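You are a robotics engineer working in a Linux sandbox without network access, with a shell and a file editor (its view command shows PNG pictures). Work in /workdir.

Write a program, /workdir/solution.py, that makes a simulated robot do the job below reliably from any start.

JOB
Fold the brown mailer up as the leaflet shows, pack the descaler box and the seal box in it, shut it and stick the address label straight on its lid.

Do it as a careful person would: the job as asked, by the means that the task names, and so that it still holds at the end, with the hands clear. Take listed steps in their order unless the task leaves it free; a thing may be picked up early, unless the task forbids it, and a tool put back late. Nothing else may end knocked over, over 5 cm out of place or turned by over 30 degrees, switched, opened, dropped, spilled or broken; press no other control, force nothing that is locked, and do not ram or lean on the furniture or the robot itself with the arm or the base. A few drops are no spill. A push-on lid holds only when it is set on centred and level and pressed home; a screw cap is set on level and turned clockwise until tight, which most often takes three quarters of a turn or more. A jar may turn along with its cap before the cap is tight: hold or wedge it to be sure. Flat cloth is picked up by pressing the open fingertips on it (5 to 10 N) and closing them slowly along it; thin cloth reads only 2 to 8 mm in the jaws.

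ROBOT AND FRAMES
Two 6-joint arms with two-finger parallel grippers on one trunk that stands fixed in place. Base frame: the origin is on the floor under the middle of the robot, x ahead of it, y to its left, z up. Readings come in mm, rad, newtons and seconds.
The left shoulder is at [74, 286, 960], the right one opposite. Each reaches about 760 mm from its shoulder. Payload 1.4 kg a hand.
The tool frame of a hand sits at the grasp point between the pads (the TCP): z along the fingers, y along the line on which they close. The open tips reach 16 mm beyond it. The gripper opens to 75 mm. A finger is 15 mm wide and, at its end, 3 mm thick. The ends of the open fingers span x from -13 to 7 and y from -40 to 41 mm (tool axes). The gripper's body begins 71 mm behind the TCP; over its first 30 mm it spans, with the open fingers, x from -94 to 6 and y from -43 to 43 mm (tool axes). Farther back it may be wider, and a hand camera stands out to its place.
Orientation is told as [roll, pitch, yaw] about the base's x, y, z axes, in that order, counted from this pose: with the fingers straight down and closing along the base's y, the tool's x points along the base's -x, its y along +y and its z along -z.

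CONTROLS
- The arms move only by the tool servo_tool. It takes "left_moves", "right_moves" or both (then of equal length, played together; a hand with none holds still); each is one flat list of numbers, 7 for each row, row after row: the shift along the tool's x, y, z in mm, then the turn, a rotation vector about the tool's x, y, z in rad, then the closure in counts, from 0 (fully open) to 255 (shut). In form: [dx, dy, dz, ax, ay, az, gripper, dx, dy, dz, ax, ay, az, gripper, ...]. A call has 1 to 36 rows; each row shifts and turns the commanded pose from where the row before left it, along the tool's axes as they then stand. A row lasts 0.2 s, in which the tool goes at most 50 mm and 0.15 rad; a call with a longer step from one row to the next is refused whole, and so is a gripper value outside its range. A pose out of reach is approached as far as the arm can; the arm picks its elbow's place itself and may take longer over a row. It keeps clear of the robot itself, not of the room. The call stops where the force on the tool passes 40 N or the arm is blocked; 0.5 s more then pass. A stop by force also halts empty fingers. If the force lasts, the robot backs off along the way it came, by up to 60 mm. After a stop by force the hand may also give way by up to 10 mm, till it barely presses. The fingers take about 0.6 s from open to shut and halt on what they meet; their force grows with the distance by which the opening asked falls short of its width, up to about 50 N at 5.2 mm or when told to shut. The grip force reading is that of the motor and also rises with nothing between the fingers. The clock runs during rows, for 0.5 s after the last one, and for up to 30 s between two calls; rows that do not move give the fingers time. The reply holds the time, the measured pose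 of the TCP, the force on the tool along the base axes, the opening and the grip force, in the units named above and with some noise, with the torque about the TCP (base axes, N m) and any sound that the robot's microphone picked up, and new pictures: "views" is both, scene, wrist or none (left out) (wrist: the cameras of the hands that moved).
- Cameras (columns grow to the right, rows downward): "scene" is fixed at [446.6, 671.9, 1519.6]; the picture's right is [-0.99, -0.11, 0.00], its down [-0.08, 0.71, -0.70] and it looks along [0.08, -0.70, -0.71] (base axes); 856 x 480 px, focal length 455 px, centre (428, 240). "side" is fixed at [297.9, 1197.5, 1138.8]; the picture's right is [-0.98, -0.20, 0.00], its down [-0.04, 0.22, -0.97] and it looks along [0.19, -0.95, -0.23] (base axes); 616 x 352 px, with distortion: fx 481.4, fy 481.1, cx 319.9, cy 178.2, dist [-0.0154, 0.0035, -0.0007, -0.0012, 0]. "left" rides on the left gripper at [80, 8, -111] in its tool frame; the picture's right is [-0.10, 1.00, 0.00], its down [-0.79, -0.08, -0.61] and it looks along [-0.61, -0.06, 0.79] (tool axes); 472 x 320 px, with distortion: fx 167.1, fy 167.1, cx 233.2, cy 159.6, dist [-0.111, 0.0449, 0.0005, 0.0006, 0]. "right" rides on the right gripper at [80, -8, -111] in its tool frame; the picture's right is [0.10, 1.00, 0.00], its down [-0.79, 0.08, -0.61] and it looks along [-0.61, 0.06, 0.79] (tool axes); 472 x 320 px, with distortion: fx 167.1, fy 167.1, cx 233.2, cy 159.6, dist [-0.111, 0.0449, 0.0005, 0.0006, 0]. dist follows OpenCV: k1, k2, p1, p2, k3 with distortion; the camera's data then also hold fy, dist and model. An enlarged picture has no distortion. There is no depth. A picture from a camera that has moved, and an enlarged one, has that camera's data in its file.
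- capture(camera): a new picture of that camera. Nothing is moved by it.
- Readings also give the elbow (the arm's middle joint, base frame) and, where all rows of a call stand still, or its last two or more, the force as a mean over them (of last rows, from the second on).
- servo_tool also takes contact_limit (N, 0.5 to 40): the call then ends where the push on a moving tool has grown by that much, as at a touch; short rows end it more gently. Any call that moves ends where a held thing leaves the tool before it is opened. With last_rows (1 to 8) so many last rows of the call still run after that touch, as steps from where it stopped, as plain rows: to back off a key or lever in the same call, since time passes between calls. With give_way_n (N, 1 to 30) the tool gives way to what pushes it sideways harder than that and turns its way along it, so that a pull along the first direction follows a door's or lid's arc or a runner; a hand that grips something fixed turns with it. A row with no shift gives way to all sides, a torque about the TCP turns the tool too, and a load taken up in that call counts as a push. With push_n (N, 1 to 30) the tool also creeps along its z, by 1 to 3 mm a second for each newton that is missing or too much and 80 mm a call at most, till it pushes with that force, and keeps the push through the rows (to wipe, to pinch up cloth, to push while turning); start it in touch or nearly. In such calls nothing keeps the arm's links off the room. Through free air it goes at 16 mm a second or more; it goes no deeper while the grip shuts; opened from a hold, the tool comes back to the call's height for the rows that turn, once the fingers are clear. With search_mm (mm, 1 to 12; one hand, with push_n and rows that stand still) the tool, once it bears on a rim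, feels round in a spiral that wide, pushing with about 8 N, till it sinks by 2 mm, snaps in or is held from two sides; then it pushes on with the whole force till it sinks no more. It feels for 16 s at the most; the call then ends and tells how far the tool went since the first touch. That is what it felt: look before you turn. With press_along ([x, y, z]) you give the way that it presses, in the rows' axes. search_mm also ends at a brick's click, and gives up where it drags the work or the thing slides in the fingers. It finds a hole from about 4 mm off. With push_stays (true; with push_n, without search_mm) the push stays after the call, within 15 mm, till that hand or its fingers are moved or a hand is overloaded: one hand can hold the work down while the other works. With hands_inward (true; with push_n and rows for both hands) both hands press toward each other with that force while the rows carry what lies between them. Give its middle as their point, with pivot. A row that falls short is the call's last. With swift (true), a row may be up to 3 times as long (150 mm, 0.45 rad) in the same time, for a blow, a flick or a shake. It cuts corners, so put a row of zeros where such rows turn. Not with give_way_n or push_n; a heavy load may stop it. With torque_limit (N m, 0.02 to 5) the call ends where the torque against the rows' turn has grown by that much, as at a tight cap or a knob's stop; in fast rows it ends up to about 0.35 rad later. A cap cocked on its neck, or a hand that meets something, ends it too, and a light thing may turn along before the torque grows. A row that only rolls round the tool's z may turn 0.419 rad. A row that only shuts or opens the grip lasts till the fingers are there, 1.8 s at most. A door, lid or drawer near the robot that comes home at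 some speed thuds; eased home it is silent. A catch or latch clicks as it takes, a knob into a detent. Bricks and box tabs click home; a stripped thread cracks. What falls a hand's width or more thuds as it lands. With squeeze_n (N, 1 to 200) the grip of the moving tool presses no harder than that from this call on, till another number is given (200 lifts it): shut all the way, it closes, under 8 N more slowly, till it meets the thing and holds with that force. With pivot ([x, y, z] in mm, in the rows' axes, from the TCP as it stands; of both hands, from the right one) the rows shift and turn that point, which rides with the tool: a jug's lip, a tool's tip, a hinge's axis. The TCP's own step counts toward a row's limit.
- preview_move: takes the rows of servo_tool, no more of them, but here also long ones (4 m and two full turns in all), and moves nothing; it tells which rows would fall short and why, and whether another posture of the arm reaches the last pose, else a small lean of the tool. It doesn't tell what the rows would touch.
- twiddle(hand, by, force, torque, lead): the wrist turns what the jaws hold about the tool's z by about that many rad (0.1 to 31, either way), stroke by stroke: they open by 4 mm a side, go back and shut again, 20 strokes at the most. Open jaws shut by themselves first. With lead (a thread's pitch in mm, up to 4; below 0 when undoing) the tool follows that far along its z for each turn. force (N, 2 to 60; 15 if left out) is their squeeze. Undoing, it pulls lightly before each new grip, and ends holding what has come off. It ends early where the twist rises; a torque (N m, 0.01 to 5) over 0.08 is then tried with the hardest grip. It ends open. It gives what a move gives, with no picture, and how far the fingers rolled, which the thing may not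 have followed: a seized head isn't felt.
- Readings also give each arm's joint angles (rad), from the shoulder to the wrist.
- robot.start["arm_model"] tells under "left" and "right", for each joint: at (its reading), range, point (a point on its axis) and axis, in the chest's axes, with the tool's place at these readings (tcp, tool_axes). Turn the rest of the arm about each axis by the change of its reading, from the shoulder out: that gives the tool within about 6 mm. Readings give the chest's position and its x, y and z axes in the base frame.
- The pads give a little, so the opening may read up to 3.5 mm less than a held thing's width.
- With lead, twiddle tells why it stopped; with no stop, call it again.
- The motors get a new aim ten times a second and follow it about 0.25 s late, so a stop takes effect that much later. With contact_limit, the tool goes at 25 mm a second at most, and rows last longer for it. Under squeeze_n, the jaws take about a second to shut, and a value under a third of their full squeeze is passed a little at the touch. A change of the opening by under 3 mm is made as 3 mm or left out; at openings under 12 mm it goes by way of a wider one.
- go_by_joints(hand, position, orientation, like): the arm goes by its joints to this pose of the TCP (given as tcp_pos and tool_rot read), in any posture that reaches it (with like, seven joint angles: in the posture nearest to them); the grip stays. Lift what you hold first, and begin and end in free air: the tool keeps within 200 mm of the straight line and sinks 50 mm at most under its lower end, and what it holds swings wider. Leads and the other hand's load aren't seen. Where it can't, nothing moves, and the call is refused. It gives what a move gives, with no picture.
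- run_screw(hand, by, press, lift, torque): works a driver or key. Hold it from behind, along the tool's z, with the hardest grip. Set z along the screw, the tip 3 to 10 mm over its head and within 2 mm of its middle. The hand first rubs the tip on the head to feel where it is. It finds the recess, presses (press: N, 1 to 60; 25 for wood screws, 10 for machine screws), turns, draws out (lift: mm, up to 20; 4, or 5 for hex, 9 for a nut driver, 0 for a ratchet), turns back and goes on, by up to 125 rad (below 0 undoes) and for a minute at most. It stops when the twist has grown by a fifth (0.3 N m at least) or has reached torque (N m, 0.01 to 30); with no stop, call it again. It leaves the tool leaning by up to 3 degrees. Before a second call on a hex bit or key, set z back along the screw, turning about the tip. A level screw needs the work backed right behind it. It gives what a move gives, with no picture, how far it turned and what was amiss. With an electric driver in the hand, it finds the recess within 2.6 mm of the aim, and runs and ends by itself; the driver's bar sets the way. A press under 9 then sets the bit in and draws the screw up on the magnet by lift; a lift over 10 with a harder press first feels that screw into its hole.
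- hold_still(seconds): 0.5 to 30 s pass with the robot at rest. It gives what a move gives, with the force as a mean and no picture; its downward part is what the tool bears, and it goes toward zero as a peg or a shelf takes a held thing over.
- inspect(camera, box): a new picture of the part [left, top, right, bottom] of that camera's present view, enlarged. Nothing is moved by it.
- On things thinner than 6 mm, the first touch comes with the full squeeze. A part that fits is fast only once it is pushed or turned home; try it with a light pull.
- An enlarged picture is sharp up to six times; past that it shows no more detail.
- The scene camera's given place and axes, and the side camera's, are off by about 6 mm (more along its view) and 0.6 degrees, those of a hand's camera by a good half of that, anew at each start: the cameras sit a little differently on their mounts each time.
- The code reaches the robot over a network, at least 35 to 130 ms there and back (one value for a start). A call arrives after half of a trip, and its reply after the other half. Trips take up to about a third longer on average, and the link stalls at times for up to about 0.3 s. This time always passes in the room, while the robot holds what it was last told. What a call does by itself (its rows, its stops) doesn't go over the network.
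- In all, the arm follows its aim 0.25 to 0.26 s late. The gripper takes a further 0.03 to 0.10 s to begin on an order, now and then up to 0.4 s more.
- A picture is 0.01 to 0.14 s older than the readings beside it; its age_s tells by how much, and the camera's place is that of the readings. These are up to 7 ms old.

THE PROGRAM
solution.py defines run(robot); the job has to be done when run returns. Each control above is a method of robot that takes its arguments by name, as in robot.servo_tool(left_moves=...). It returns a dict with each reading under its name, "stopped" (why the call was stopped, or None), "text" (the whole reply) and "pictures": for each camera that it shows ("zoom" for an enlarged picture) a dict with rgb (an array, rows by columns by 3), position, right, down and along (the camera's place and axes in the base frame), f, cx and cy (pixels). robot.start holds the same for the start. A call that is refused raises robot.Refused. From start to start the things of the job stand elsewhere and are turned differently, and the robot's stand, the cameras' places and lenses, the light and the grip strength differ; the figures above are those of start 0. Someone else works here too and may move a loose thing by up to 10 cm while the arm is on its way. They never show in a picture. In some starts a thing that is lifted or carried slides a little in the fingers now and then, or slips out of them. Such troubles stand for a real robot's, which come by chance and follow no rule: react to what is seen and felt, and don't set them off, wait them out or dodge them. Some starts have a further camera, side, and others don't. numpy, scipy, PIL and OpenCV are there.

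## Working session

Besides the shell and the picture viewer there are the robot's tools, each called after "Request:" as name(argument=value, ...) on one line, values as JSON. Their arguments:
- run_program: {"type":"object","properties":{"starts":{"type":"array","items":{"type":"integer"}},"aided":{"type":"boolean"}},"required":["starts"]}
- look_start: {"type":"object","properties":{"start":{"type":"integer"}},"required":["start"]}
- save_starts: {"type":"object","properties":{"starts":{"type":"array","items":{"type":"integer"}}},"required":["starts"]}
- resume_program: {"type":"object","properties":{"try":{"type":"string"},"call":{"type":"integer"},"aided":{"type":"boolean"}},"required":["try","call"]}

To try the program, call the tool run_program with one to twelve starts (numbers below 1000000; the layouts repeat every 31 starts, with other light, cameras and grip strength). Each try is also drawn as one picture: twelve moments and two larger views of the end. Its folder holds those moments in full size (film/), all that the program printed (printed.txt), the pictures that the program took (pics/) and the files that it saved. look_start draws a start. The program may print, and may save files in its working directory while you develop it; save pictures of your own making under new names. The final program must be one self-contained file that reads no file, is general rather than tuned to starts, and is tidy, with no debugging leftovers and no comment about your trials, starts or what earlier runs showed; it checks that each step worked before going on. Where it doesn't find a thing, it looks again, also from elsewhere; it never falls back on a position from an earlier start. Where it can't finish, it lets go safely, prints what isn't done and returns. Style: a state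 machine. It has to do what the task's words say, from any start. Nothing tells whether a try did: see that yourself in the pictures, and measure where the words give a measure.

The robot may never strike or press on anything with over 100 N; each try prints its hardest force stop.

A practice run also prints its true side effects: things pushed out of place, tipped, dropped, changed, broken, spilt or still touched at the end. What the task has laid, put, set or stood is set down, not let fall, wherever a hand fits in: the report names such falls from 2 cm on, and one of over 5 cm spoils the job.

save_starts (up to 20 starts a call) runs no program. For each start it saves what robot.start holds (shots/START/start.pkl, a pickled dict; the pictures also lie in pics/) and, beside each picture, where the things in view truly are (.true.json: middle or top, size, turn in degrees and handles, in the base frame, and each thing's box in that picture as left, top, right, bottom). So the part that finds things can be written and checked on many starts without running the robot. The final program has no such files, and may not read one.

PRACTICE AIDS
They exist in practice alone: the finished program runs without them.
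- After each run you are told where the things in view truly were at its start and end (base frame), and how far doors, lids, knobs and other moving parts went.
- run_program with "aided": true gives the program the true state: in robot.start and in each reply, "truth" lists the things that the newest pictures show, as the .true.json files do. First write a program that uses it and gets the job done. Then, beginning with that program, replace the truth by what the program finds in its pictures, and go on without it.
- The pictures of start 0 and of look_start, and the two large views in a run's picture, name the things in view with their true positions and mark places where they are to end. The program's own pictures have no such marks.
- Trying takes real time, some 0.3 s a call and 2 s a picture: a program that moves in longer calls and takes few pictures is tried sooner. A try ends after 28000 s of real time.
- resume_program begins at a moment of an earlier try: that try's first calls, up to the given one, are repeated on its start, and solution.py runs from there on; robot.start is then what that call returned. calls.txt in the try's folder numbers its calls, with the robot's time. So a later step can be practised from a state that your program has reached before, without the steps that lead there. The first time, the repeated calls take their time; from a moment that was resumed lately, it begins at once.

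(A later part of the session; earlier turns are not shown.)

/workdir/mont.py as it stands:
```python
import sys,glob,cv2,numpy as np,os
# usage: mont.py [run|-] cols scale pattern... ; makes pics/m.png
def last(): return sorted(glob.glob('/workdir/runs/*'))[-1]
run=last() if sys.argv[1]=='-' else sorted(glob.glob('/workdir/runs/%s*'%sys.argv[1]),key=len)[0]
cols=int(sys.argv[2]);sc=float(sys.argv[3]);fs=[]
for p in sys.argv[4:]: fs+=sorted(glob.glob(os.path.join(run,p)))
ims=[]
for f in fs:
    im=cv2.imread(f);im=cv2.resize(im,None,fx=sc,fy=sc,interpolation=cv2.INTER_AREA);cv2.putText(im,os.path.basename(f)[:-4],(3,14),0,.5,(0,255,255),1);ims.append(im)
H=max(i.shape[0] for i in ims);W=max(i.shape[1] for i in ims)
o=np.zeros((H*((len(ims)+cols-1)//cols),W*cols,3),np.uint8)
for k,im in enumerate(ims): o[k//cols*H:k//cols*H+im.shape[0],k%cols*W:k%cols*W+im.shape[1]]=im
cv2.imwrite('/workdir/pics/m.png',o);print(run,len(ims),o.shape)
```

View /workdir/pics/m.png

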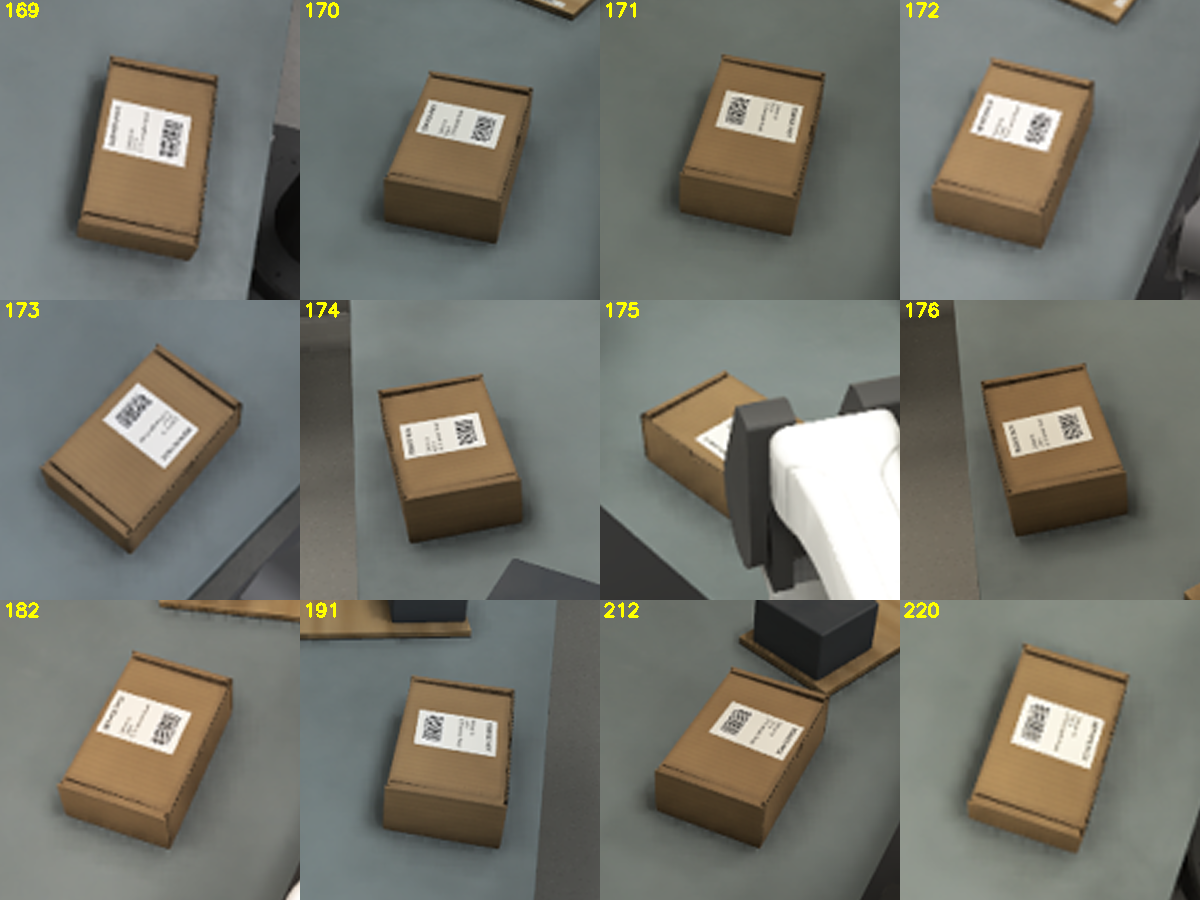

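```bash
cd /workdir && cmp solution.py old/solution_137.py && echo same && python3 -m py_compile solution.py && wc -l solution.py && python3 mont.py 137_start170 2 0.6 pics/848_zoom.png pics/859_zoom.png; ls -la pics/m.png
```

```text
same
2712 solution.py
/workdir/runs/137_start170 2 (288, 1028, 3)
-rw-r--r-- 1 agent agent 316503 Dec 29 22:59 pics/m.png
```

View /workdir/pics/m.png

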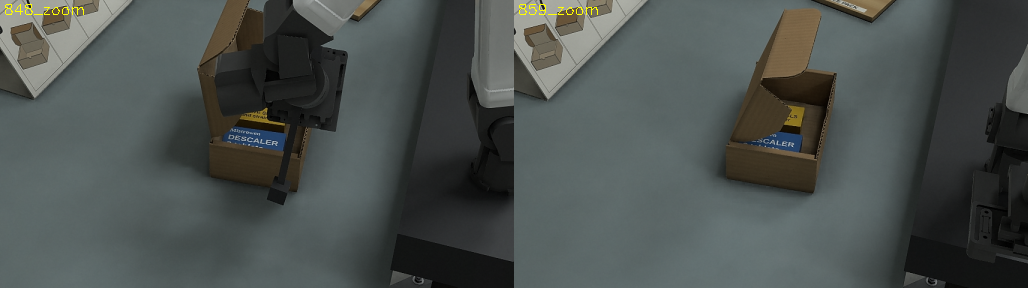

